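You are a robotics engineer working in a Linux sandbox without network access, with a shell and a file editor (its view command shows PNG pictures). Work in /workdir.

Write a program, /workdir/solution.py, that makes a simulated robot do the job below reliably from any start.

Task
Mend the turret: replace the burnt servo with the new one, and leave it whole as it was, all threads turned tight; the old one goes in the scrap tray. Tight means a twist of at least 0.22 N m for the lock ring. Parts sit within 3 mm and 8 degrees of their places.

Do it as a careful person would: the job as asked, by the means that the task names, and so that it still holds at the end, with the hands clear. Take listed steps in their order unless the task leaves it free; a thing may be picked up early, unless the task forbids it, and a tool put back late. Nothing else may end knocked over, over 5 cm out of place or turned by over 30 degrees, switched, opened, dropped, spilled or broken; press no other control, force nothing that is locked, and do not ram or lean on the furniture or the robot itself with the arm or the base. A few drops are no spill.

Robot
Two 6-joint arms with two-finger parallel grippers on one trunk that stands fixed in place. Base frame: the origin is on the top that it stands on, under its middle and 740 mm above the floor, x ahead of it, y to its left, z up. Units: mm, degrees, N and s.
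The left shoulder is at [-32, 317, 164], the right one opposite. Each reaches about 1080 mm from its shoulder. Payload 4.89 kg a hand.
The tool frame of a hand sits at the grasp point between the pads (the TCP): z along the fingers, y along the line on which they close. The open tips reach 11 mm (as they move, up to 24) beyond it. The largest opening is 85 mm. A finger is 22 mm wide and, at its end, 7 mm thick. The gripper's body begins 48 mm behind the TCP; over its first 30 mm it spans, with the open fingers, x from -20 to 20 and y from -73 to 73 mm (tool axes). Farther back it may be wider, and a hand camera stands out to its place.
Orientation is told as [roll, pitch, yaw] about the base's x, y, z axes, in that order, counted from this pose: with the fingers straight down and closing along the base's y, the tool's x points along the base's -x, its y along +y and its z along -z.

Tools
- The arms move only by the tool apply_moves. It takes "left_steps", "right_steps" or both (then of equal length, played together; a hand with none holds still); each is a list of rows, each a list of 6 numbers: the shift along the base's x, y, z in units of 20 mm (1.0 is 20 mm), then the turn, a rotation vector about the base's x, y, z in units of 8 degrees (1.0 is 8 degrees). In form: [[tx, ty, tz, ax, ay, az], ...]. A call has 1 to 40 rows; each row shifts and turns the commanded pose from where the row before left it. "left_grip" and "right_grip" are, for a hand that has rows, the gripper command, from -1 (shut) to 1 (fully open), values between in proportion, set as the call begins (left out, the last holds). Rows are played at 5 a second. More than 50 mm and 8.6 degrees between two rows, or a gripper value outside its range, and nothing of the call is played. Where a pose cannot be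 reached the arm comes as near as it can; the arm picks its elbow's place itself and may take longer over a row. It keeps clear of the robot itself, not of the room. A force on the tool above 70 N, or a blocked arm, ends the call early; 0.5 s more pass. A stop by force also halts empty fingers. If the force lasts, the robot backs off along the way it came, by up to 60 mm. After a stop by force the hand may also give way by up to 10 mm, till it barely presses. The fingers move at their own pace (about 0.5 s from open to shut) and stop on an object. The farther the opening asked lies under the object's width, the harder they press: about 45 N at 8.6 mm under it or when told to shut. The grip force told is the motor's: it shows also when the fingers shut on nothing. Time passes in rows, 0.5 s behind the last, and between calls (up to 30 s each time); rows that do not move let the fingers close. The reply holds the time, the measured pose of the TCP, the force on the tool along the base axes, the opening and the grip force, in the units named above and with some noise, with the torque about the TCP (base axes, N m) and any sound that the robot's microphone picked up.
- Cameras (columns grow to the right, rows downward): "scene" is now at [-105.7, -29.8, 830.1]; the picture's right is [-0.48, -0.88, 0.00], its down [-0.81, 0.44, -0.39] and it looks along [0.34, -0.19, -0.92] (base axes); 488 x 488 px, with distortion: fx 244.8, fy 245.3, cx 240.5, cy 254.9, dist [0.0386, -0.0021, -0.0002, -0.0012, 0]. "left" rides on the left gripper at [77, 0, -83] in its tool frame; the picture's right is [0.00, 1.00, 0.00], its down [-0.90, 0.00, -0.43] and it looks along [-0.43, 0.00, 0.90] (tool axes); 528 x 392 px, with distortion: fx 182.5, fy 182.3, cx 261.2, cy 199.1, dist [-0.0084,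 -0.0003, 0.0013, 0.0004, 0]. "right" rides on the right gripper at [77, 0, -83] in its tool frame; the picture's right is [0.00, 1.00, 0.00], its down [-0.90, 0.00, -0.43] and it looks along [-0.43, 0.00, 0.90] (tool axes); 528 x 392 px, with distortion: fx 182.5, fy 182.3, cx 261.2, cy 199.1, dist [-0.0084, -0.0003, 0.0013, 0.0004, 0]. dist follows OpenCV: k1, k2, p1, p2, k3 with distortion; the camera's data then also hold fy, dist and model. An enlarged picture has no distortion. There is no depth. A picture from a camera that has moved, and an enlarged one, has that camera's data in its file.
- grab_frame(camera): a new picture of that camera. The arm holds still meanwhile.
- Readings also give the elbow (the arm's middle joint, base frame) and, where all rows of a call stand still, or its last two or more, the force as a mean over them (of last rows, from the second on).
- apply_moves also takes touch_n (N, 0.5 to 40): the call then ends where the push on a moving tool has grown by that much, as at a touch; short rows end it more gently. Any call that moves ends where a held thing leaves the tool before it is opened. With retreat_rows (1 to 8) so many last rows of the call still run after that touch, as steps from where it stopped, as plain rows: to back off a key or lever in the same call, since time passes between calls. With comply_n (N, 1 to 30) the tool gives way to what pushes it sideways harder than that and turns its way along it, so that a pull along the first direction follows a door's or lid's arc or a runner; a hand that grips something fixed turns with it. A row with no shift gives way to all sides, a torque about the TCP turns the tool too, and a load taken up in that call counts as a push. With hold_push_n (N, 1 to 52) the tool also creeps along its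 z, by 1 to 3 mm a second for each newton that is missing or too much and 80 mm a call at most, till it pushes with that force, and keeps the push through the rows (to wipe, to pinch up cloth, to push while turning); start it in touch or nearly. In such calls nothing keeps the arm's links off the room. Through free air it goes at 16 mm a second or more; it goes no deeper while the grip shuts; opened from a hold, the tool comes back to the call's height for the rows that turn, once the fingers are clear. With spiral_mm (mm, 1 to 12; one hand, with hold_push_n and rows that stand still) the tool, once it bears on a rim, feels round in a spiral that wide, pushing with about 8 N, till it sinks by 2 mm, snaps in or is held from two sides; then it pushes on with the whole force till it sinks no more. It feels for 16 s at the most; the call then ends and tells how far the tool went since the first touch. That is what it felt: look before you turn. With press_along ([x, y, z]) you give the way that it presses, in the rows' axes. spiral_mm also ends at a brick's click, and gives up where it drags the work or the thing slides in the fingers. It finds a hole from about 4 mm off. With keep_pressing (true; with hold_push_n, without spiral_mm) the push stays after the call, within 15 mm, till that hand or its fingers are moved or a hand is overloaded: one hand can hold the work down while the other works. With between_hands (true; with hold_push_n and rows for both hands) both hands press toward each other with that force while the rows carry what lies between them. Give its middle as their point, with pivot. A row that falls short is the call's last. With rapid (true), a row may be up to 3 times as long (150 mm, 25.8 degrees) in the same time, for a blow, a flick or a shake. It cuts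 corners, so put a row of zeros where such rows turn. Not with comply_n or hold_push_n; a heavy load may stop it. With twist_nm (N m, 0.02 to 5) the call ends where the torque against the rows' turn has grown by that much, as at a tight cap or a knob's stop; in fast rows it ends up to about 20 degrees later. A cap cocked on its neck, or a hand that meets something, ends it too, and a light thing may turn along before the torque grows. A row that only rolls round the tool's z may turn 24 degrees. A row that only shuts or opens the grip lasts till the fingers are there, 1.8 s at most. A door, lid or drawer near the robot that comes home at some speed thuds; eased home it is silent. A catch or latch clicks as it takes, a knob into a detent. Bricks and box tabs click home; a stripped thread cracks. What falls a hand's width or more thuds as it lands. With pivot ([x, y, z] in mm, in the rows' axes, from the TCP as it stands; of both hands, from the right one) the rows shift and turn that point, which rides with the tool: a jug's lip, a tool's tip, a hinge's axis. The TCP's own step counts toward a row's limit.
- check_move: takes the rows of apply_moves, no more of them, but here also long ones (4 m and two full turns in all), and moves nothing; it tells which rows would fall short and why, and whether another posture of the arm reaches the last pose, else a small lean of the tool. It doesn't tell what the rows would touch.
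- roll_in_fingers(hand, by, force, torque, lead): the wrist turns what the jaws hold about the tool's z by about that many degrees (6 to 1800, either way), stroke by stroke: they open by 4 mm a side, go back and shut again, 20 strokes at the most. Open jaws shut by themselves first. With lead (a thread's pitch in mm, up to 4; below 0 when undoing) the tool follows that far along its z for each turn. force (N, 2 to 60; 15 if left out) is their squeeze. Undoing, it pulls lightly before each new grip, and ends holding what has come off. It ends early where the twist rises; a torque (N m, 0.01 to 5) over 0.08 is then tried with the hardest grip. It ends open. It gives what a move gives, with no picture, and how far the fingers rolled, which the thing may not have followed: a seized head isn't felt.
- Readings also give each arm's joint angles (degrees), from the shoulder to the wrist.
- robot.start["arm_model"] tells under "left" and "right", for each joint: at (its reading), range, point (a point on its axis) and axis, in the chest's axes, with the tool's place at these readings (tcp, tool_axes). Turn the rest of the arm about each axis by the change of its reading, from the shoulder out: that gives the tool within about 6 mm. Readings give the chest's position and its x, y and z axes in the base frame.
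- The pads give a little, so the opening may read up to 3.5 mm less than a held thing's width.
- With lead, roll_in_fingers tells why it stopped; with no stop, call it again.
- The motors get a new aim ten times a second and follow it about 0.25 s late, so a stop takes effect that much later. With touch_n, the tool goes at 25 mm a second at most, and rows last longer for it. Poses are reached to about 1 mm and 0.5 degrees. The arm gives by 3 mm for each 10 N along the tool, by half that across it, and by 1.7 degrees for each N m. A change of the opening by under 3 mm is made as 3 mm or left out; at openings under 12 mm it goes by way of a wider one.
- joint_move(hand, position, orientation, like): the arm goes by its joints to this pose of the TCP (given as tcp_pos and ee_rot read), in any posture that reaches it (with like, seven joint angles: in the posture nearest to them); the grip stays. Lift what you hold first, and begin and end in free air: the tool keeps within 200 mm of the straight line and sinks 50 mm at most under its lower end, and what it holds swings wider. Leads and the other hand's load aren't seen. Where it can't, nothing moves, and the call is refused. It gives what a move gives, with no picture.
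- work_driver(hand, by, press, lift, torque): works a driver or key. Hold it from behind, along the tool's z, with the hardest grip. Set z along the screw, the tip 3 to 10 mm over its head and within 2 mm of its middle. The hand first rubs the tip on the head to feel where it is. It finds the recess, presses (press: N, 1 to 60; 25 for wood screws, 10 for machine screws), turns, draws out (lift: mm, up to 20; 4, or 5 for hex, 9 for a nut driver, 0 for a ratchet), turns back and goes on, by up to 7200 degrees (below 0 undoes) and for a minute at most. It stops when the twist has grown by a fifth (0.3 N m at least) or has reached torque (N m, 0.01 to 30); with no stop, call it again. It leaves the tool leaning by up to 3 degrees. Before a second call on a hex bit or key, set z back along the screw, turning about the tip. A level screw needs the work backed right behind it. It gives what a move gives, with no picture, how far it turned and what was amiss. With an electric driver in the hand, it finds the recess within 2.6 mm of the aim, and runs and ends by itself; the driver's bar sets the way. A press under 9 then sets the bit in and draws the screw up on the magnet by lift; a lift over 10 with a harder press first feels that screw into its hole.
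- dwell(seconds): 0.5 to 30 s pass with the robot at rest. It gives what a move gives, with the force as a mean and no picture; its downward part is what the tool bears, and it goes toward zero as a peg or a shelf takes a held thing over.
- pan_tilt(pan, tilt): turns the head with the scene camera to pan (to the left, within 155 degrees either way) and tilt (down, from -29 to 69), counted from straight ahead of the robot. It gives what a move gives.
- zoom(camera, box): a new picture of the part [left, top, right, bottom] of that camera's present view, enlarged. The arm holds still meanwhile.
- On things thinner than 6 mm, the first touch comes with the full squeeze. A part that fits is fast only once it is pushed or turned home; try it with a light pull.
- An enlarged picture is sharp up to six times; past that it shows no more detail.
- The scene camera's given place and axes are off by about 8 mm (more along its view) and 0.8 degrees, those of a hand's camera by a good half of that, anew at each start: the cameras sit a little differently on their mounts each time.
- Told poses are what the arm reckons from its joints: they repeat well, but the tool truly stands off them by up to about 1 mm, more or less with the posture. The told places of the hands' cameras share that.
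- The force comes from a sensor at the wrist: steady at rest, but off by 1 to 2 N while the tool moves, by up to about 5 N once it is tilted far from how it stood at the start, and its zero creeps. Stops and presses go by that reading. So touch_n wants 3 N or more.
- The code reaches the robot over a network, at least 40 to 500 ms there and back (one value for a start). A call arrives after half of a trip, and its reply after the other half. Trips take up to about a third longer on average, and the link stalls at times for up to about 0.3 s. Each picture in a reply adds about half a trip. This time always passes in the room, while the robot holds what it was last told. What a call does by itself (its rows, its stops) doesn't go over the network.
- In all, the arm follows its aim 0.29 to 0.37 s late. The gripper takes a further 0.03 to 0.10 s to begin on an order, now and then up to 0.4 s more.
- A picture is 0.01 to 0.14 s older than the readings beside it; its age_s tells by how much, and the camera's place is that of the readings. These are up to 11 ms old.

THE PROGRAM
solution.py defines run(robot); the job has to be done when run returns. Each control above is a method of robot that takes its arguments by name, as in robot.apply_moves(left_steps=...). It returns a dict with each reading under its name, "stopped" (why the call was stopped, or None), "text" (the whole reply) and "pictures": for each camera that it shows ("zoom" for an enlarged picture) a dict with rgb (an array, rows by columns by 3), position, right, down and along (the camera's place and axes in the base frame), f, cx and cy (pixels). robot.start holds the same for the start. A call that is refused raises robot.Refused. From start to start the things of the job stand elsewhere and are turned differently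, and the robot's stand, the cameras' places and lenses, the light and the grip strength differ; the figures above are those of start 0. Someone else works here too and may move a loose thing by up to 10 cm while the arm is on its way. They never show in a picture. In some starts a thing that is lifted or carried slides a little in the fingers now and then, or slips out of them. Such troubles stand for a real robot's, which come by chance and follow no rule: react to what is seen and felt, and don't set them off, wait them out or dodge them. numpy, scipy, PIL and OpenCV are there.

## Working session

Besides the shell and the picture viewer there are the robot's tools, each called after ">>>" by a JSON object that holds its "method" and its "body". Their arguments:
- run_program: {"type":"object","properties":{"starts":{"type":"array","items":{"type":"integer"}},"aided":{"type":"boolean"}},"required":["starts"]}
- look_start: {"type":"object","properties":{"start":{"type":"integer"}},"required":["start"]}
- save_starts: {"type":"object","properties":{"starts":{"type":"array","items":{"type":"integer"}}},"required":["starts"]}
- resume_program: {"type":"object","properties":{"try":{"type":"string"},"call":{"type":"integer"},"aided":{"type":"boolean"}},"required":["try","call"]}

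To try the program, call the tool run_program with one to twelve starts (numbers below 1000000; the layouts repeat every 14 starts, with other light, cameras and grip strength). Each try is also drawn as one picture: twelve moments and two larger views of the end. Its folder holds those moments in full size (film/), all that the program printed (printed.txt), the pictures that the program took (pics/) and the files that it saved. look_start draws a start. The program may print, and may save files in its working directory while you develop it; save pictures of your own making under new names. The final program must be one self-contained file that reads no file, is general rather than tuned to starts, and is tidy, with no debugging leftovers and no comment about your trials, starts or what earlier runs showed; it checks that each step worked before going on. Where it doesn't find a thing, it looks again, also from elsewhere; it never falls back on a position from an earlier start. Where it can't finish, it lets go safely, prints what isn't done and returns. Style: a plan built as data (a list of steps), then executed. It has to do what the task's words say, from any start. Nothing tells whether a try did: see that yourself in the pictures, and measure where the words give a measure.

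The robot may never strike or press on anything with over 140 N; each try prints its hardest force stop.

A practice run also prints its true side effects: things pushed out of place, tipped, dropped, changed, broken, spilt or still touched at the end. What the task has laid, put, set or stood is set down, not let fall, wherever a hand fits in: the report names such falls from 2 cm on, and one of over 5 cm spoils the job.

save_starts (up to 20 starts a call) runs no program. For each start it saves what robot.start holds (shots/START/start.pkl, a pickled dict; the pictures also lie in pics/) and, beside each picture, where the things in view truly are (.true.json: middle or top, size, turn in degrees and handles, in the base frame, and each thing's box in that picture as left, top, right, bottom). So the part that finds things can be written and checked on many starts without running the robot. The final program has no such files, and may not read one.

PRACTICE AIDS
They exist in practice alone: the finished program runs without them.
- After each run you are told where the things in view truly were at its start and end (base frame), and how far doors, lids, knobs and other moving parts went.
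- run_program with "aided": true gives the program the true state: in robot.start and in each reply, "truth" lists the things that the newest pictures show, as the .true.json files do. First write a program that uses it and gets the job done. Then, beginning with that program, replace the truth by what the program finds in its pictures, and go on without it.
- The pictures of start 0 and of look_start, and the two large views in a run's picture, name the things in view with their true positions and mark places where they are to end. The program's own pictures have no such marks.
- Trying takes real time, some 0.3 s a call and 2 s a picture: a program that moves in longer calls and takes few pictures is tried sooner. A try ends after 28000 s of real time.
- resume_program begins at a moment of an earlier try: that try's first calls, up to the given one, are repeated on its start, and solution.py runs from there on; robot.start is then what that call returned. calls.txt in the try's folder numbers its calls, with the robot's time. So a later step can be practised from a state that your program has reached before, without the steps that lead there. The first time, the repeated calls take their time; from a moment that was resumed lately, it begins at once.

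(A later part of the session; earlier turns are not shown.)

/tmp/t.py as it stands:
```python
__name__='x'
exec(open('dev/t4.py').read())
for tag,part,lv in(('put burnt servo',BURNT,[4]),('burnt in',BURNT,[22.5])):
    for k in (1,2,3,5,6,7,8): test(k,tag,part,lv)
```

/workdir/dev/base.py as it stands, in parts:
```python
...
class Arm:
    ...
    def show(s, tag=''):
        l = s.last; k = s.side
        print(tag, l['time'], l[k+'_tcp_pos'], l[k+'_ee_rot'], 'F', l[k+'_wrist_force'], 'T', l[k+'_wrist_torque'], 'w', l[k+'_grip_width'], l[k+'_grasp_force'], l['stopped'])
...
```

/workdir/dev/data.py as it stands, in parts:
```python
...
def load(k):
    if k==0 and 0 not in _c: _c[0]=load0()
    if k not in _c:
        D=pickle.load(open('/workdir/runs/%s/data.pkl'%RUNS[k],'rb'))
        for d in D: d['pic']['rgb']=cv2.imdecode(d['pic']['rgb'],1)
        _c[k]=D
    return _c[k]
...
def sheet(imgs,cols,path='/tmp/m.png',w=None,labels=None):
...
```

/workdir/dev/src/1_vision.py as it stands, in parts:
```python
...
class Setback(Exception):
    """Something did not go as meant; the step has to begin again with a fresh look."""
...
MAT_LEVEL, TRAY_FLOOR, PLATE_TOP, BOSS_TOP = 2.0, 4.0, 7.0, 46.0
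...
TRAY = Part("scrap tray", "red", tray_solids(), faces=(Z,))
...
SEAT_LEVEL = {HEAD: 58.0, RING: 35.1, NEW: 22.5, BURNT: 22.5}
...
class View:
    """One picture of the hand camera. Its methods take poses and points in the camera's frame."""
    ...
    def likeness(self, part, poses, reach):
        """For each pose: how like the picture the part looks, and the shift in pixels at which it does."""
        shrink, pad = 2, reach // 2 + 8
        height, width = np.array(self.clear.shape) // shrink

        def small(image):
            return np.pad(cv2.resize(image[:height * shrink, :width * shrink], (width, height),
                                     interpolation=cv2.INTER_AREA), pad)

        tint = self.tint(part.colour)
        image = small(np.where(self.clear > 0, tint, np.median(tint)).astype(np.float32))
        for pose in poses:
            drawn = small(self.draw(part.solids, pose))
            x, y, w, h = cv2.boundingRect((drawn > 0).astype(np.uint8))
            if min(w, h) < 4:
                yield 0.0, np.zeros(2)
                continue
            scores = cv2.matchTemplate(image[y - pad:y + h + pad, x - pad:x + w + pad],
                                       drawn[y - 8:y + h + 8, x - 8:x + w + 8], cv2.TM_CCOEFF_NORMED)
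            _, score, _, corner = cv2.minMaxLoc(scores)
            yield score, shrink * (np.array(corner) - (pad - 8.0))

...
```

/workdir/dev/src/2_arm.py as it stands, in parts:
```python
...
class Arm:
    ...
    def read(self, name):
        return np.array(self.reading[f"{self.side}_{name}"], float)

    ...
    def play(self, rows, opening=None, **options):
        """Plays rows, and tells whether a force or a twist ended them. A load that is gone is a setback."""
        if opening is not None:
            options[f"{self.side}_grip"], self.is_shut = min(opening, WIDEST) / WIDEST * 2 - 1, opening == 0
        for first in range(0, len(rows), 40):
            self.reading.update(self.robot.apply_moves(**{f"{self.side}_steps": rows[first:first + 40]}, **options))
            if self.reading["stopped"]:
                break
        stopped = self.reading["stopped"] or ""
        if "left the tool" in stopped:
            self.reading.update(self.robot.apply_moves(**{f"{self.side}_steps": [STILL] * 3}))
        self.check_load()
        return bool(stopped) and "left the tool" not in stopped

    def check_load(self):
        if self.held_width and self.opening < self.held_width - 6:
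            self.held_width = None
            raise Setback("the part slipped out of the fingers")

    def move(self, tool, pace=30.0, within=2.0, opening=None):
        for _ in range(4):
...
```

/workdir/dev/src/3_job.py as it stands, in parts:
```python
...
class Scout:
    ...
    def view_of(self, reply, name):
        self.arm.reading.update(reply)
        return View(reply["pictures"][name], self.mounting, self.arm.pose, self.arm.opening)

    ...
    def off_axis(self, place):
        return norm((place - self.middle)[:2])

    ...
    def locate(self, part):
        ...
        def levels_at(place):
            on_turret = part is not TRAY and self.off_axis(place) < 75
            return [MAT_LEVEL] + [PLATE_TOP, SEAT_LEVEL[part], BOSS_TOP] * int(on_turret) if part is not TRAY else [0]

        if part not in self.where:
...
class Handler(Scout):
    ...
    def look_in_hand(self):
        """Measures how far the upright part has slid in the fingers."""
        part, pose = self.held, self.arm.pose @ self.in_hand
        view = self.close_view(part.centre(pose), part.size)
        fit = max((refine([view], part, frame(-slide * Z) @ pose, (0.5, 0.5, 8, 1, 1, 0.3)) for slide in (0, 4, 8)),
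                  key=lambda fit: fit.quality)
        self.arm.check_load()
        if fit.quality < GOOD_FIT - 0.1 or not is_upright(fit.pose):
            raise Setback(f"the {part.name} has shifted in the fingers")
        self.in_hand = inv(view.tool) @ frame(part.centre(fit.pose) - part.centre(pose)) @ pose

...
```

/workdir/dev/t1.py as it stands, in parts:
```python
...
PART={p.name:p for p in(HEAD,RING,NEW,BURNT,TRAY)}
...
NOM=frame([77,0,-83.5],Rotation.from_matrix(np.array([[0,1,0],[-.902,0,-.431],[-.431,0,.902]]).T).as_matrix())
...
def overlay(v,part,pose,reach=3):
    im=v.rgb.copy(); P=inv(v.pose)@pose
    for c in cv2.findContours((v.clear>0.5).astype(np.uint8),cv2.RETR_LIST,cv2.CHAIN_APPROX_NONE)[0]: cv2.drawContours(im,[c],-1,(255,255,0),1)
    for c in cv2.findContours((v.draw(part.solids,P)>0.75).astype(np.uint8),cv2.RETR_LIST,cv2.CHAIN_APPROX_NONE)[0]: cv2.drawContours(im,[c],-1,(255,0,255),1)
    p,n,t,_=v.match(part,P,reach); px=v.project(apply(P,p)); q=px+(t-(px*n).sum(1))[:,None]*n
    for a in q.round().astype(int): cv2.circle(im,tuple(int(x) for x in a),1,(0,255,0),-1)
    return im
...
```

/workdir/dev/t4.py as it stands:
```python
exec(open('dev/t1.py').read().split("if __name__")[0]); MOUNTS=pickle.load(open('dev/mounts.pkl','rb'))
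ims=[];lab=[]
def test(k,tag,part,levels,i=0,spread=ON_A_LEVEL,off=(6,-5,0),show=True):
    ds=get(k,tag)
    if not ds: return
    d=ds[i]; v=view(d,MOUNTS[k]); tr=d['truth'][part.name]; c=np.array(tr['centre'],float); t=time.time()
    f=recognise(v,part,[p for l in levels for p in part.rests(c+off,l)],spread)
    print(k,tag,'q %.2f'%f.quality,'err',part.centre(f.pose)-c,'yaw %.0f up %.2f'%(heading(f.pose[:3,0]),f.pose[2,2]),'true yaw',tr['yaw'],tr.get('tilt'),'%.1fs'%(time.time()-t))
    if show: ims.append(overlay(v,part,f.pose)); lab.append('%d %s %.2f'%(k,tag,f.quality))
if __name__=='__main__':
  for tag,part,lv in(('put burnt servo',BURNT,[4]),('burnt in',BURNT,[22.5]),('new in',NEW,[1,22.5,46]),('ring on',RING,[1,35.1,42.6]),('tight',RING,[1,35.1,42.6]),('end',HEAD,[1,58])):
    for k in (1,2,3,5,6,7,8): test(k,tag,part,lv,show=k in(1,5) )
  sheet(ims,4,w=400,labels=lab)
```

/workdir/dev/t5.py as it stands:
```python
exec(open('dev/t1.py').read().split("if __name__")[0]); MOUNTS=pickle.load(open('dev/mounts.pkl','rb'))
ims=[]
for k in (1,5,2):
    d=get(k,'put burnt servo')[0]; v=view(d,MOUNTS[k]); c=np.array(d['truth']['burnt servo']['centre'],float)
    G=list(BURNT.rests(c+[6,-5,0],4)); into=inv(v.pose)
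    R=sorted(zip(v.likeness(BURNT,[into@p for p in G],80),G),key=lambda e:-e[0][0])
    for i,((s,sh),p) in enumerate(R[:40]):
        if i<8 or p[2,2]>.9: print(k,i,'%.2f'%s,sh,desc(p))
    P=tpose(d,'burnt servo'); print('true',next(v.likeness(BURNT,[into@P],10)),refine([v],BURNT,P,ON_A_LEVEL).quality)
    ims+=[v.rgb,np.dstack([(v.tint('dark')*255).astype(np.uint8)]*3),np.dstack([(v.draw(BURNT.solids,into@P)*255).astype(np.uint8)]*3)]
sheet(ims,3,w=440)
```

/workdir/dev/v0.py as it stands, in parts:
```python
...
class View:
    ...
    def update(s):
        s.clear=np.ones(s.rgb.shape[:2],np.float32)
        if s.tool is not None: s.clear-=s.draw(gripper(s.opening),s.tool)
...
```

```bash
    def spin(self''')
open(p,'w').write(s)
E
cat > dev/debug.py <<'E'


# ================= dev only
import pickle, time, traceback
np.set_printoptions(precision=1, suppress=True, linewidth=200)
LOG, TRUTH, J = [], {}, []
def now(): return '%5.0f' % J[0].arm.reading['time']
def take_truth(r):
    t = r.get('truth') or []
    if isinstance(t, dict): t = t.get('things', t)
    for x in t:
        if x['name'] in ('new servo', 'burnt servo', 'scanner head', 'lock ring', 'red scrap tray'):
            TRUTH[x['name'].replace('red ', '')] = x
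def err(part, pose):
    t = TRUTH.get(part.name)
    if not t: return ''
    c = apply(pose, part.middle - (1.7 * X if part is HEAD else 0))
    return 'err %s tyaw %s ttilt %s' % (c - t['centre'], t['yaw'], t['tilt'])
def desc(part, pose): return '%s %s yaw %.0f up %s' % (part.name, part.centre(pose), heading(pose[:3, 0]), (pose[2, :3] * 10).round() / 10)
class Spy:
    def __init__(s, r): s.r = r
    def __getattr__(s, n):
        a = getattr(s.r, n)
        if n in ('start', 'Refused'): return a
        def call(**kw):
            r = a(**kw); take_truth(r)
            if n == 'apply_moves' and (kw.get('spiral_mm') or r['stopped'] and not any(k in r['stopped'] for k in ('as much as was asked', 'torque grew'))):
                print(now(), '   STOP', [l for l in r['text'].split('\n') if not l.startswith(('time', 'left_', 'right_', 'chest', 'head pan'))], r['left_wrist_force'], r['left_tcp_pos'])
            return r
        return call
def wrap_method(cls, name, after):
    f = getattr(cls, name)
    def g(s, *a, **k):
        r = f(s, *a, **k); after(s, r, *a, **k); return r
    setattr(cls, name, g)
def keep_view(s, v, reply, name):
    p = dict(reply['pictures'][name]); p['rgb'] = cv2.imencode('.png', p['rgb'])[1]
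    v.n = len(LOG); LOG.append(dict(pic=p, tool=v.tool, w=s.arm.opening, mount=s.mounting, truth=dict(TRUTH), fits=[], time=reply['time']))
wrap_method(Scout, 'view_of', keep_view)
_rec, _ref = recognise, refine
DEPTH = [0]
def recognise(view, part, *a, **k):
    DEPTH[0] += 1; f = _rec(view, part, *a, **k); DEPTH[0] -= 1
    LOG[view.n]['fits'].append((part.name, f.pose, f.quality)); view.q = getattr(view, 'q', []) + [round(float(f.quality), 2)]; return f
def refine(views, part, *a, **k):
    f = _ref(views, part, *a, **k)
    if not DEPTH[0]:
        for v in views: LOG[v.n]['fits'].append((part.name, f.pose, f.quality))
    return f
def lastq(): return '#%d q%s' % (len(LOG) - 1, [round(float(f[2]), 2) for f in LOG[-1]['fits']])
wrap_method(Scout, 'sight', lambda s, r, part, place, levels: print(now(), '  sight', lastq(), part.name + ' none at %s' % place if r[1] is None else desc(part, r[1]) + ' ' + err(part, r[1])))
wrap_method(Handler, 'pick', lambda s, r, part, grasp, **k: print(now(), ' PICK', lastq(), part.name, np.array(grasp[:2], float), 'w', s.arm.opening, err(part, s.arm.pose @ s.in_hand)))
wrap_method(Handler, 'look_in_hand', lambda s, r: print(now(), '  inhand', lastq(), s.held.centre(s.in_hand), err(s.held, s.arm.pose @ s.in_hand)))
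wrap_method(Handler, 'free_spot', lambda s, r: print(now(), '  spot', r))
wrap_method(Handler, 'free_lane', lambda s, r, part: print(now(), '  lane', r))
wrap_method(Scout, 'inspect_seat', lambda s, r, part: print(now(), ' SEATED', lastq(), (s.where[part] - s.seats[part])[:3, 3], err(part, s.where[part])))
wrap_method(Job, 'insert', lambda s, r, part, level, yaws: print(now(), '  inserted gap %.1f' % (part.bottom(s.arm.pose @ s.in_hand) - level), s.arm.read('wrist_force'), TRUTH.get(part.name, {}).get('centre')))
wrap_method(Job, 'find_turret', lambda s, r: print(now(), ' TURRET', s.middle, desc(HEAD, s.seats[HEAD]), err(HEAD, s.seats[HEAD]), err(RING, s.seats[RING])))
wrap_method(Arm, 'spin', lambda s, r, degrees, *a, **k: degrees == -2 and print('%.2f' % s.twist, end=' ') or abs(degrees) > 100 and s.is_shut and print(now(), '  stroke', r, 'wrist', s.wrist, 'z %.1f pull %.1f twist %.2f' % (s.pose[2, 3], s.pull, s.twist), 'F', s.read('wrist_force'), TRUTH.get('lock ring', {}).get('centre')))
wrap_method(Job, 'tighten', lambda s, r: print())
_init = Job.__init__
def _new_init(s, robot): _init(s, robot); J.append(s)
Job.__init__ = _new_init
_carry_out = carry_out
def carry_out(job, step):
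    print(now(), '==', step.purpose); return _carry_out(job, step)
_run = run
def run(robot):
    t = time.time(); take_truth(robot.start)
    try: _run(Spy(robot))
    except Exception: print(traceback.format_exc())
    pickle.dump(LOG, open('log.pkl', 'wb')); print('real %.0f' % (time.time() - t), now())
E
cat > dev/build.sh <<'E'
#!/bin/bash
cd /workdir; cat dev/src/1_vision.py dev/src/2_arm.py dev/src/3_job.py > dev/clean.py
cat dev/clean.py "$@" > solution.py; python -c "import ast;ast.parse(open('solution.py').read())"; python -m pyflakes dev/clean.py 2>/dev/null; wc dev/clean.py
E
chmod +x dev/build.sh; dev/build.sh dev/debug.py; python -c "
import pickle,sys
sys.path.insert(0,'.')
import solution as S
class R: start=pickle.load(open('shots/0/start.pkl','rb'))
j=S.Job(R); print(j.arm.base,j.idle_arm.base,j.middle,j.mounting, j.arm.wrist)
"; rm -rf __pycache__
```

```text
1 put burnt servo q 0.98 err [-0.19 -1.3  -0.98] yaw -90 up 1.00 true yaw -90.0 0 0.5s
2 put burnt servo q 0.98 err [-0.38 -0.59 -1.  ] yaw -89 up 1.00 true yaw -89.0 0 0.5s
3 put burnt servo q 0.99 err [ 0.51 -1.06 -0.92] yaw -91 up 1.00 true yaw -90.0 0 0.5s
5 put burnt servo q 0.61 err [-0.39 -3.12  0.53] yaw 88 up 0.00 true yaw -90.0 0 0.4s
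6 put burnt servo q 0.99 err [ 0.35  0.39 -0.77] yaw -90 up 1.00 true yaw -90.0 0 0.5s
7 put burnt servo q 0.95 err [ 0.14 -1.15 -1.04] yaw -90 up 1.00 true yaw -90.0 0 0.4s
8 put burnt servo q 0.91 err [ 0.02 -0.37 -0.67] yaw -91 up 1.00 true yaw -90.0 0 0.4s
1 burnt in q 0.69 err [-0.06 -2.41  0.57] yaw -88 up 1.00 true yaw -90.0 0 0.5s
2 burnt in q 0.56 err [ 0.27 -5.56  1.19] yaw 91 up 0.00 true yaw -90.0 0 0.5s
3 burnt in q 0.47 err [ 0.52 21.32  3.83] yaw -90 up 0.00 true yaw -90.0 0 0.5s
5 burnt in q 0.57 err [-0.33 -2.27  0.88] yaw -92 up 1.00 true yaw -90.0 0 0.6s
6 burnt in q 0.58 err [ 0.33 -1.23  0.78] yaw -89 up 1.00 true yaw -90.0 0 0.5s
7 burnt in q 0.53 err [-0.07 -1.99  1.  ] yaw -89 up 1.00 true yaw -90.0 0 0.5s
8 burnt in q 0.51 err [-0.04 -2.06  0.84] yaw -88 up 1.00 true yaw -90.0 0 0.5s
 1232  6919 58953 dev/clean.py
[ 60.  419.9   0. ] [  60.  -420.1    0. ] [ 200.4 -197.3    0. ] [[  0.   -0.9  -0.4  76. ]
 [  1.    0.   -0.    0.2]
 [  0.   -0.4   0.9 -83.8]
 [  0.    0.    0.    1. ]] 41.8
```

```bash
cd /workdir; sed -i "s/for k in (1,5,2)/for k in (5,8)/; s/v.tint('dark')/v.tint('sooty')/" dev/t5.py; python dev/t5.py
```

```text
5 0 1.00 [58. 16.] [ 190. -130.    4.] yaw -90.0 up [0. 0. 1.]
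5 1 0.95 [60. 18.] [ 190. -152.   27.] yaw 90.0 up [-1.  0.  0.]
5 2 0.89 [ 54. -34.] [ 190. -152.   27.] yaw -90.0 up [1. 0. 0.]
5 3 0.83 [-18.  -6.] [ 190. -108.   27.] yaw -90.0 up [-1.  0.  0.]
5 4 0.82 [-18.  -6.] [ 190. -108.   27.] yaw 90.0 up [1. 0. 0.]
5 5 0.80 [-18. -18.] [ 190. -130.   48.] yaw -90.0 up [ 0.  0. -1.]
5 6 0.80 [-18. -18.] [ 190. -130.   48.] yaw 90.0 up [ 0.  0. -1.]
5 7 0.73 [-22. -58.] [ 195.69 -151.25   27.  ] yaw -75.0 up [1. 0. 0.]
5 19 0.67 [-10. -12.] [ 190. -130.    4.] yaw -75.0 up [0. 0. 1.]
5 20 0.66 [-18. -12.] [ 190. -130.    4.] yaw 90.0 up [0. 0. 1.]
5 23 0.65 [-22. -12.] [ 190. -130.    4.] yaw -105.0 up [0. 0. 1.]
true (0.8281118273735046, array([0., 2.])) 0.978494623655914
8 0 0.85 [56. 24.] [ 226. -108.   27.] yaw -90.0 up [-1.  0.  0.]
8 1 0.83 [-18.  -6.] [ 226. -108.   27.] yaw 90.0 up [1. 0. 0.]
8 2 0.83 [-18. -60.] [ 226. -152.   27.] yaw -90.0 up [1. 0. 0.]
8 3 0.81 [-18. -18.] [ 226. -130.   48.] yaw -90.0 up [ 0.  0. -1.]
8 4 0.81 [-18. -18.] [ 226. -130.   48.] yaw 90.0 up [ 0.  0. -1.]
8 5 0.79 [-18. -12.] [ 226. -130.    4.] yaw -90.0 up [0. 0. 1.]
8 6 0.78 [-18. -44.] [ 226. -152.   27.] yaw 90.0 up [-1.  0.  0.]
8 7 0.73 [-22. -58.] [ 231.69 -151.25   27.  ] yaw -75.0 up [1. 0. 0.]
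8 22 0.64 [-10. -12.] [ 226. -130.    4.] yaw -75.0 up [0. 0. 1.]
8 23 0.64 [-22. -12.] [ 226. -130.    4.] yaw -105.0 up [0. 0. 1.]
8 25 0.63 [-16. -12.] [ 226. -130.    4.] yaw 90.0 up [0. 0. 1.]
true (0.795230507850647, array([0., 0.])) 0.8969072164948454
```

View /tmp/m.png

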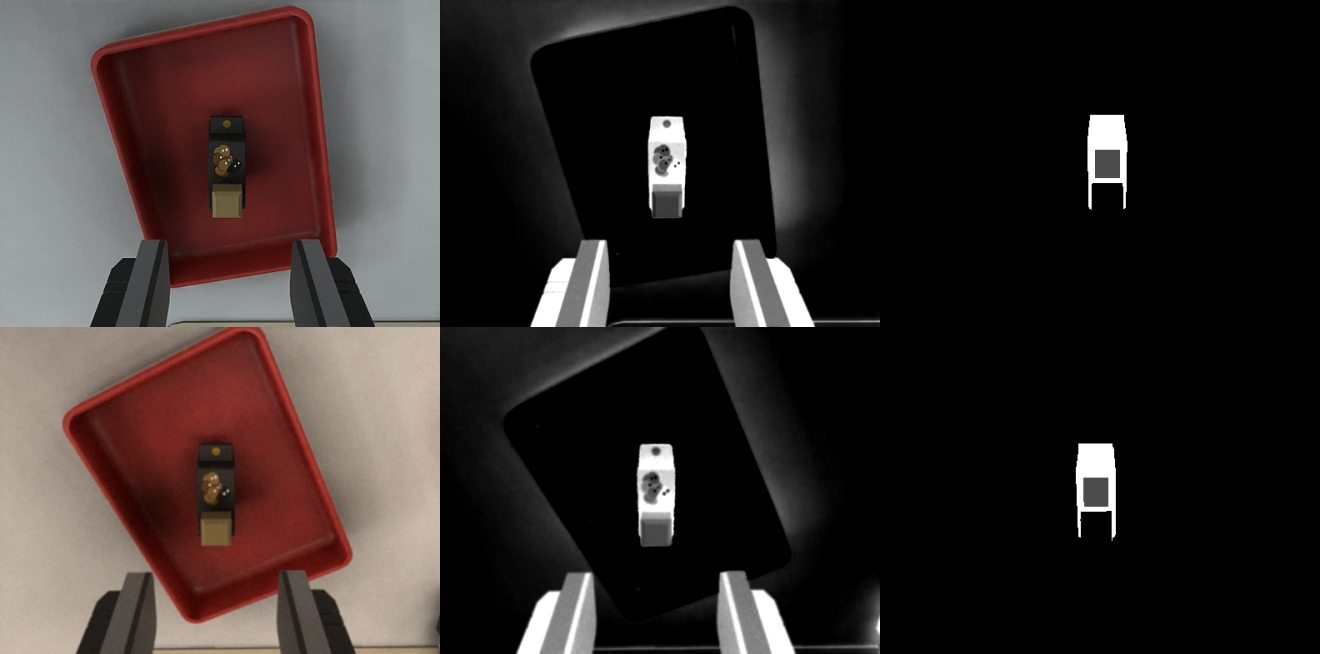

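```bash
cd /workdir; python - <<'E'
p='/workdir/dev/src/1_vision.py'; s=open(p).read()
s=s.replace('''.astype(np.float32))
        for pose in poses:''','''.astype(np.float32))
        image[::2, ::2] += 0.1  # a fine texture, so that a blank region is like nothing
        for pose in poses:''')
open(p,'w').write(s)
E
python /tmp/t.py | head -7; dev/build.sh dev/debug.py
```

```text
1 put burnt servo q 0.98 err [-0.19 -1.3  -0.98] yaw -90 up 1.00 true yaw -90.0 0 0.7s
2 put burnt servo q 0.98 err [-0.38 -0.59 -1.  ] yaw -89 up 1.00 true yaw -89.0 0 0.7s
3 put burnt servo q 0.99 err [ 0.51 -1.06 -0.92] yaw -91 up 1.00 true yaw -90.0 0 0.7s
5 put burnt servo q 0.98 err [-0.13 -0.75 -0.9 ] yaw -90 up 1.00 true yaw -90.0 0 0.7s
6 put burnt servo q 0.99 err [ 0.35  0.39 -0.77] yaw -90 up 1.00 true yaw -90.0 0 0.7s
7 put burnt servo q 0.95 err [ 0.14 -1.15 -1.04] yaw -90 up 1.00 true yaw -90.0 0 0.7s
8 put burnt servo q 0.91 err [ 0.02 -0.37 -0.67] yaw -91 up 1.00 true yaw -90.0 0 0.7s
 1233  6935 59042 dev/clean.py
```

>>> {"method": "run_program", "body": {"starts": [1,8], "aided": true}}

```text
start 1: the program ran to its end; ended at 10 s after 2 calls; force stops 0; side effects: none; picture: runs/018_start1/film.png
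truly, at the start (base frame, mm): new servo middle [432.0, -308.0, 24.0], turned -164.0 degrees; scanner head middle [283.0, -313.0, 75.0], turned -90.0 degrees; lock ring middle [285.0, -305.0, 42.0], turned -90.0 degrees; burnt servo middle [285.0, -305.0, 44.0], turned -90.0 degrees; scrap tray top [248.0, -101.0, 4.0], turned -97.0 degrees; red-topped wall middle [422.0, 104.0, 23.0], turned -90.0 degrees; red-topped wall middle [376.0, 104.0, 23.0], turned -90.0 degrees; green-topped wall middle [330.0, 104.0, 23.0], turned -90.0 degrees; leaflet middle [594.0, -343.0, 133.0], turned -84.0 degrees; red-topped wall middle [284.0, 104.0, 23.0], turned -90.0 degrees; red scrap tray middle [248.0, -101.0, 13.0], turned -97.0 degrees; red-topped wall middle [238.0, 104.0, 23.0], turned -90.0 degrees; leaflet middle [587.0, 330.0, 133.0], turned -90.0 degrees
truly, at the end (base frame, mm): new servo middle [432.0, -308.0, 24.0], turned -164.0 degrees; scanner head middle [283.0, -313.0, 75.0], turned -90.0 degrees; lock ring middle [285.0, -305.0, 42.0], turned -90.0 degrees; burnt servo middle [285.0, -305.0, 44.0], turned -90.0 degrees; scrap tray top [248.0, -101.0, 4.0], turned -97.0 degrees; red-topped wall middle [422.0, 104.0, 23.0], turned -90.0 degrees; red-topped wall middle [376.0, 104.0, 23.0], turned -90.0 degrees; green-topped wall middle [330.0, 104.0, 23.0], turned -90.0 degrees; red-topped wall middle [284.0, 104.0, 23.0], turned -90.0 degrees; red scrap tray middle [248.0, -101.0, 13.0], turned -97.0 degrees; red-topped wall middle [238.0, 104.0, 23.0], turned -90.0 degrees; leaflet middle [594.0, -343.0, 133.0], turned -84.0 degrees; leaflet middle [587.0, 330.0, 133.0], turned -90.0 degrees
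    0 == swing the idle arm out of the way
    0 == find the turret
Traceback (most recent call last):
  File "solution.py", line 1303, in run
    try: _run(Spy(robot))
         ~~~~^^^^^^^^^^^^
  File "solution.py", line 1230, in run
    if not carry_out(job, step):
           ~~~~~~~~~^^^^^^^^^^^
  File "solution.py", line 1299, in carry_out
    print(now(), '==', step.purpose); return _carry_out(job, step)
                                             ~~~~~~~~~~^^^^^^^^^^^
  File "solution.py", line 1218, in carry_out
    step.action(job, *step.parts)
    ~~~~~~~~~~~^^^^^^^^^^^^^^^^^^
  File "solution.py", line 1028, in find_turret
    head = self.search(HEAD, RING, BOSS_TOP + 15, lambda place: [SEAT_LEVEL[HEAD]])
  File "solution.py", line 661, in search
    for wide in itertools.chain([self.wide_view()], self.lookouts()):
                                 ~~~~~~~~~~~~~~^^
  File "solution.py", line 625, in wide_view
    return self.view_of(self.robot.grab_frame(camera=self.arm.side), self.arm.side)
           ~~~~~~~~~~~~^^^^^^^^^^^^^^^^^^^^^^^^^^^^^^^^^^^^^^^^^^^^^^^^^^^^^^^^^^^^
  File "solution.py", line 1267, in g
    r = f(s, *a, **k); after(s, r, *a, **k); return r
                       ~~~~~^^^^^^^^^^^^^^^
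  File "solution.py", line 1271, in keep_view
    v.n = len(LOG); LOG.append(dict(pic=p, tool=v.tool, w=s.arm.opening, mount=s.mounting, truth=dict(TRUTH), fits=[], time=reply['time']))
                                                                                                                            ~~~~~^^^^^^^^
KeyError: 'time'

real 10     0

start 8: the program ran to its end; ended at 9 s after 2 calls; force stops 0; side effects: none; picture: runs/018_start8/film.png
truly, at the start (base frame, mm): new servo middle [158.0, -300.0, 24.0], turned 176.0 degrees; scanner head middle [233.0, -313.0, 75.0], turned -90.0 degrees; lock ring middle [235.0, -305.0, 42.0], turned -90.0 degrees; scrap tray top [220.0, -126.0, 4.0], turned -65.0 degrees; leaflet middle [548.0, -389.0, 133.0], turned -89.0 degrees; red-topped wall middle [372.0, 104.0, 23.0], turned -90.0 degrees; red-topped wall middle [326.0, 104.0, 23.0], turned -90.0 degrees; leaflet middle [537.0, 330.0, 133.0], turned -90.0 degrees; green-topped wall middle [280.0, 104.0, 23.0], turned -90.0 degrees
truly, at the end (base frame, mm): new servo middle [158.0, -300.0, 24.0], turned 176.0 degrees; scanner head middle [233.0, -313.0, 75.0], turned -90.0 degrees; lock ring middle [235.0, -305.0, 42.0], turned -90.0 degrees; scrap tray top [220.0, -126.0, 4.0], turned -65.0 degrees; red-topped wall middle [372.0, 104.0, 23.0], turned -90.0 degrees; red-topped wall middle [326.0, 104.0, 23.0], turned -90.0 degrees; leaflet middle [537.0, 330.0, 133.0], turned -90.0 degrees; green-topped wall middle [280.0, 104.0, 23.0], turned -90.0 degrees
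    0 == swing the idle arm out of the way
    0 == find the turret
Traceback (most recent call last):
  File "solution.py", line 1303, in run
    try: _run(Spy(robot))
         ~~~~^^^^^^^^^^^^
  File "solution.py", line 1230, in run
    if not carry_out(job, step):
           ~~~~~~~~~^^^^^^^^^^^
  File "solution.py", line 1299, in carry_out
    print(now(), '==', step.purpose); return _carry_out(job, step)
                                             ~~~~~~~~~~^^^^^^^^^^^
  File "solution.py", line 1218, in carry_out
    step.action(job, *step.parts)
    ~~~~~~~~~~~^^^^^^^^^^^^^^^^^^
  File "solution.py", line 1028, in find_turret
    head = self.search(HEAD, RING, BOSS_TOP + 15, lambda place: [SEAT_LEVEL[HEAD]])
  File "solution.py", line 661, in search
    for wide in itertools.chain([self.wide_view()], self.lookouts()):
                                 ~~~~~~~~~~~~~~^^
  File "solution.py", line 625, in wide_view
    return self.view_of(self.robot.grab_frame(camera=self.arm.side), self.arm.side)
           ~~~~~~~~~~~~^^^^^^^^^^^^^^^^^^^^^^^^^^^^^^^^^^^^^^^^^^^^^^^^^^^^^^^^^^^^
  File "solution.py", line 1267, in g
    r = f(s, *a, **k); after(s, r, *a, **k); return r
                       ~~~~~^^^^^^^^^^^^^^^
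  File "solution.py", line 1271, in keep_view
    v.n = len(LOG); LOG.append(dict(pic=p, tool=v.tool, w=s.arm.opening, mount=s.mounting, truth=dict(TRUTH), fits=[], time=reply['time']))
                                                                                                                            ~~~~~^^^^^^^^
KeyError: 'time'

real 9     0
```

```bash
cd /workdir; cat runs/018_start1/calls.txt; cat > /tmp/t.py <<'E'
exec(open('dev/t1.py').read().split("if __name__")[0])
for k in (1,3,5):
    D=[d for d in load(k) if 'scene' not in d['tag']]
    A=[];b=[]
    for d in D: A.append(np.hstack([d['R'],np.eye(3)])); b.append(np.array(d['pic']['position'])-d['p'])
    x=np.linalg.lstsq(np.vstack(A),np.concatenate(b),rcond=None)[0]; r=(np.vstack(A)@x-np.concatenate(b)).reshape(-1,3)
    print(k,x,r.std(0),abs(r).max(0))
    M=[Rotation.from_matrix(d['R'].T@np.column_stack([d['pic'][n] for n in('right','down','along')])@NOM[:3,:3].T).as_rotvec(degrees=True) for d in D]
    print(np.mean(M,0),np.std(M,0),abs(M-np.mean(M,0)).max(0))
print(D[0]['pic'].keys())
E
python /tmp/t.py
```

```text
1 9.1 s apply_moves
2 9.6 s grab_frame
1 [ 76.87   0.03 -69.37   0.76   0.19  14.19] [0.15 0.13 0.15] [0.33 0.34 0.33]
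[ 0.03  0.08 -0.03] [0.04 0.05 0.04] [0.11 0.1  0.09]
3 [ 76.88   0.03 -68.63   0.65  -0.92  15.11] [0.19 0.17 0.19] [0.36 0.46 0.5 ]
[0.03 0.06 0.06] [0.06 0.06 0.03] [0.14 0.13 0.08]
5 [ 76.81   0.06 -82.99  -0.83   0.45   0.66] [0.19 0.15 0.18] [0.62 0.38 0.47]
[-0.08  0.05  0.03] [0.06 0.07 0.04] [0.12 0.15 0.1 ]
dict_keys(['position', 'right', 'down', 'along', 'f', 'cx', 'cy', 'fy', 'dist', 'model', 'age_s', 'rgb'])
```

```bash
cd /workdir; python - <<'E'
p='/workdir/dev/src/3_job.py'; s=open(p).read()
s=s.replace("        self.arm.reading.update(reply)\n","").replace("        self.arm.check_load()\n","")
s=s.replace('''            on_turret = part is not TRAY and self.off_axis(place) < 75
            return [MAT_LEVEL] + [PLATE_TOP, SEAT_LEVEL[part], BOSS_TOP] * int(on_turret) if part is not TRAY else [0]
''','''            on_turret = part is not TRAY and self.off_axis(place) < 75
            return [MAT_LEVEL / 2] + ([PLATE_TOP, SEAT_LEVEL[part], BOSS_TOP] if on_turret else [])
''')
open(p,'w').write(s)
p='/workdir/dev/src/2_arm.py'; s=open(p).read()
s=s.replace('''        self.check_load()
        return bool(stopped) and "left the tool" not in stopped

    def check_load(self):
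        if self.held_width and self.opening < self.held_width - 6:
            self.held_width = None
            raise Setback("the part slipped out of the fingers")
''','''        if self.held_width and self.opening < self.held_width - 6:
            self.held_width = None
            raise Setback("the part slipped out of the fingers")
        return bool(stopped) and "left the tool" not in stopped
''')
open(p,'w').write(s)
E
sed -i "s/, time=reply\['time'\]//" dev/debug.py; dev/build.sh dev/debug.py
```

```text
 1228  6927 58901 dev/clean.py
```

>>> {"method": "run_program", "body": {"starts": [8], "aided": true}}

```text
start 8: the program ran to its end; ended at 444 s after 232 calls; force stops 0; side effects: none; picture: runs/019_start8/film.png
truly, at the start (base frame, mm): new servo middle [158.0, -300.0, 24.0], turned 176.0 degrees; scanner head middle [233.0, -313.0, 75.0], turned -90.0 degrees; lock ring middle [235.0, -305.0, 42.0], turned -90.0 degrees; scrap tray top [220.0, -126.0, 4.0], turned -65.0 degrees; leaflet middle [548.0, -389.0, 133.0], turned -89.0 degrees; red-topped wall middle [372.0, 104.0, 23.0], turned -90.0 degrees; red-topped wall middle [326.0, 104.0, 23.0], turned -90.0 degrees; leaflet middle [537.0, 330.0, 133.0], turned -90.0 degrees; green-topped wall middle [280.0, 104.0, 23.0], turned -90.0 degrees
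truly, at the end (base frame, mm): new servo middle [158.0, -300.0, 24.0], turned 176.0 degrees; scanner head middle [233.0, -313.0, 75.0], turned -90.0 degrees; lock ring middle [235.0, -305.0, 42.0], turned -90.0 degrees; scrap tray top [220.0, -126.0, 4.0], turned -65.0 degrees; red-topped wall middle [326.0, 104.0, 23.0], turned -90.0 degrees; green-topped wall middle [280.0, 104.0, 23.0], turned -90.0 degrees; red-topped wall middle [372.0, 104.0, 23.0], turned -90.0 degrees; red-topped wall middle [234.0, 104.0, 23.0], turned -90.0 degrees; red-topped wall middle [188.0, 104.0, 23.0], turned -90.0 degrees; leaflet middle [537.0, 330.0, 133.0], turned -90.0 degrees
at [ 497.8 -397.3   61. ]
  360   sight #128 q[0.42, 0.89] scanner head [ 505.6 -505.9   74.7] yaw 38 up [ 0.9  0.  -0.4] err [ 272.1 -193.3   -1.8] tyaw -90.0 ttilt 0
  369   sight #130 q[0.38, 0.39] scanner head none at [ 241.8 -281.3   61. ]
  369   sight #131 q[0.21, 0.15] scanner head none at [233.8  70.7  61. ]
  369   sight #132 q[0.29, 0.2] scanner head none at [329.8  70.7  61. ]
  369   sight #133 q[0.32, 0.37] scanner head none at [ 497.8 -385.3   61. ]
  383   sight #135 q[0.22, 0.6] scanner head [ 267.2 -235.9   73.9] yaw -0 up [ 0.1  0.  -1. ] err [32.5 77.1 -1.4] tyaw -90.0 ttilt 0
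  383   sight #136 q[0.4, 0.47] scanner head none at [ 497.8 -397.3   61. ]
find the turret: the scanner head is nowhere to be seen
  383   sight #138 q[0.39, 0.68] scanner head [ 267.  -235.9   73.9] yaw 0 up [ 0.1  0.  -1. ] err [32.3 77.1 -1.4] tyaw -90.0 ttilt 0
  383   sight #139 q[0.42, 0.47] scanner head none at [ 497.8 -397.3   61. ]
  396   sight #141 q[0.31, 0.53] scanner head none at [ 233.8 -281.3   61. ]
  396   sight #142 q[0.38, 0.56] scanner head none at [205.8  90.7  61. ]
  396   sight #143 q[0.14, 0.42] scanner head none at [325.8  86.7  61. ]
  396   sight #144 q[0.39, 0.56] scanner head none at [ 493.8 -393.3   61. ]
  410   sight #146 q[0.55, 0.47] scanner head none at [ 233.8 -269.3   61. ]
  416   sight #148 q[0.59, 0.58] scanner head none at [ 241.8 -273.3   61. ]
  416   sight #149 q[0.28, 0.48] scanner head none at [ 493.8 -393.3   61. ]
  416   sight #150 q[0.42, 0.64] scanner head [ 500.2 -495.2   67.8] yaw 38 up [-0.4 -0.2  0.9] err [ 265.9 -183.2   -6.5] tyaw -90.0 ttilt 0
  427   sight #152 q[0.28, 0.45] scanner head none at [ 241.8 -281.3   61. ]
  427   sight #153 q[0.08, 0.14] scanner head none at [233.8  70.7  61. ]
  427   sight #154 q[0.28, 0.37] scanner head none at [329.8  70.7  61. ]
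  427   sight #155 q[0.38, 0.43] scanner head none at [ 497.8 -385.3   61. ]
  441   sight #157 q[0.21, 0.68] scanner head [ 267.7 -234.6   74.9] yaw 0 up [ 0.1  0.  -1. ] err [33.  78.4 -0.4] tyaw -90.0 ttilt 0
  441   sight #158 q[0.39, 0.47] scanner head none at [ 497.8 -397.3   61. ]
find the turret: the scanner head is nowhere to be seen
Not done: find the turret; find the new servo; find the scrap tray; take the head off; unscrew the lock ring; put the burnt servo in the scrap tray; put the new servo in; screw the lock ring on tight; put the head back on; see that the burnt servo still lies in the tray; draw the hand back.
real 765   441
```

```bash
cd /workdir; cat > dev/show.py <<'E'
"""usage: show.py RUN n n n ...   draws logged views with their best fit"""
import sys; __n=__name__; __name__='x'
exec(open('dev/t1.py').read())
def logged(run):
    L=pickle.load(open(glob.glob('runs/%s*/log.pkl'%run)[0],'rb'))
    for d in L: d['pic']['rgb']=cv2.imdecode(d['pic']['rgb'],1)
    return L
def lview(d): return View(d['pic'],d['mount'],d['tool'],d['w'])
if __n=='__main__':
    L=logged(sys.argv[1]); ims=[];lab=[]
    for n in sys.argv[2:]:
        d=L[int(n)]; v=lview(d)
        if d['fits']:
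            name,pose,q=max(d['fits'],key=lambda f:f[2]); ims.append(overlay(v,PART[name],pose)); lab.append('%s %s %.2f'%(n,name,q))
        else: ims.append(v.rgb); lab.append(n)
    sheet(ims,min(4,len(ims)),w=400,labels=lab)
E
head -22 runs/019_start8/printed.txt; python dev/show.py 019_start8 0 1 5 6 128 130 135 146 148 150 157 158
```

```text
    0 == swing the idle arm out of the way
    0 == find the turret
    0   sight #1 q[0.12, 0.3] scanner head none at [353.8  94.7  61. ]
    0   sight #2 q[0.23, 0.3] scanner head none at [ 489.8 -389.3   61. ]
   17   sight #4 q[0.33, 0.53] scanner head none at [ 233.8 -277.3   61. ]
   17   sight #5 q[0.53, 0.53] scanner head none at [197.8  86.7  61. ]
   17   sight #6 q[0.24, 0.22] scanner head none at [321.8  90.7  61. ]
   17   sight #7 q[0.39, 0.52] scanner head none at [ 493.8 -393.3   61. ]
   33   sight #9 q[0.67, 0.62] scanner head [ 234.  -299.5   74.8] yaw 179 up [ 0.  0. -1.] err [ 2.7 13.5 -0.2] tyaw -90.0 ttilt 0
   39   sight #11 q[0.59, 0.58] scanner head none at [ 241.8 -273.3   61. ]
   39   sight #12 q[0.26, 0.45] scanner head none at [ 497.8 -393.3   61. ]
   39   sight #13 q[0.34, 0.6] scanner head [ 458.6 -444.6   74.2] yaw 38 up [-0.4  0.  -0.9] err [ 224.4 -132.6   -0.1] tyaw -90.0 ttilt 0
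   50   sight #15 q[0.26, 0.43] scanner head none at [ 241.8 -281.3   61. ]
   50   sight #16 q[0.25, 0.19] scanner head none at [233.8  70.7  61. ]
   50   sight #17 q[0.29, 0.39] scanner head none at [329.8  70.7  61. ]
   50   sight #18 q[0.3, 0.39] scanner head none at [ 497.8 -385.3   61. ]
   66   sight #20 q[0.2, 0.69] scanner head [ 267.9 -235.3   72.4] yaw 0 up [ 0.1  0.  -1. ] err [33.2 77.7 -2.9] tyaw -90.0 ttilt 0
   66   sight #21 q[0.37, 0.52] scanner head none at [ 497.8 -397.3   61. ]
find the turret: the scanner head is nowhere to be seen
   66   sight #23 q[0.23, 0.67] scanner head [ 267.5 -236.3   74. ] yaw 0 up [ 0.1  0.  -1. ] err [32.8 76.7 -1.2] tyaw -90.0 ttilt 0
   66   sight #24 q[0.37, 0.49] scanner head none at [ 497.8 -397.3   61. ]
   80   sight #26 q[0.31, 0.52] scanner head none at [ 233.8 -281.3   61. ]
```

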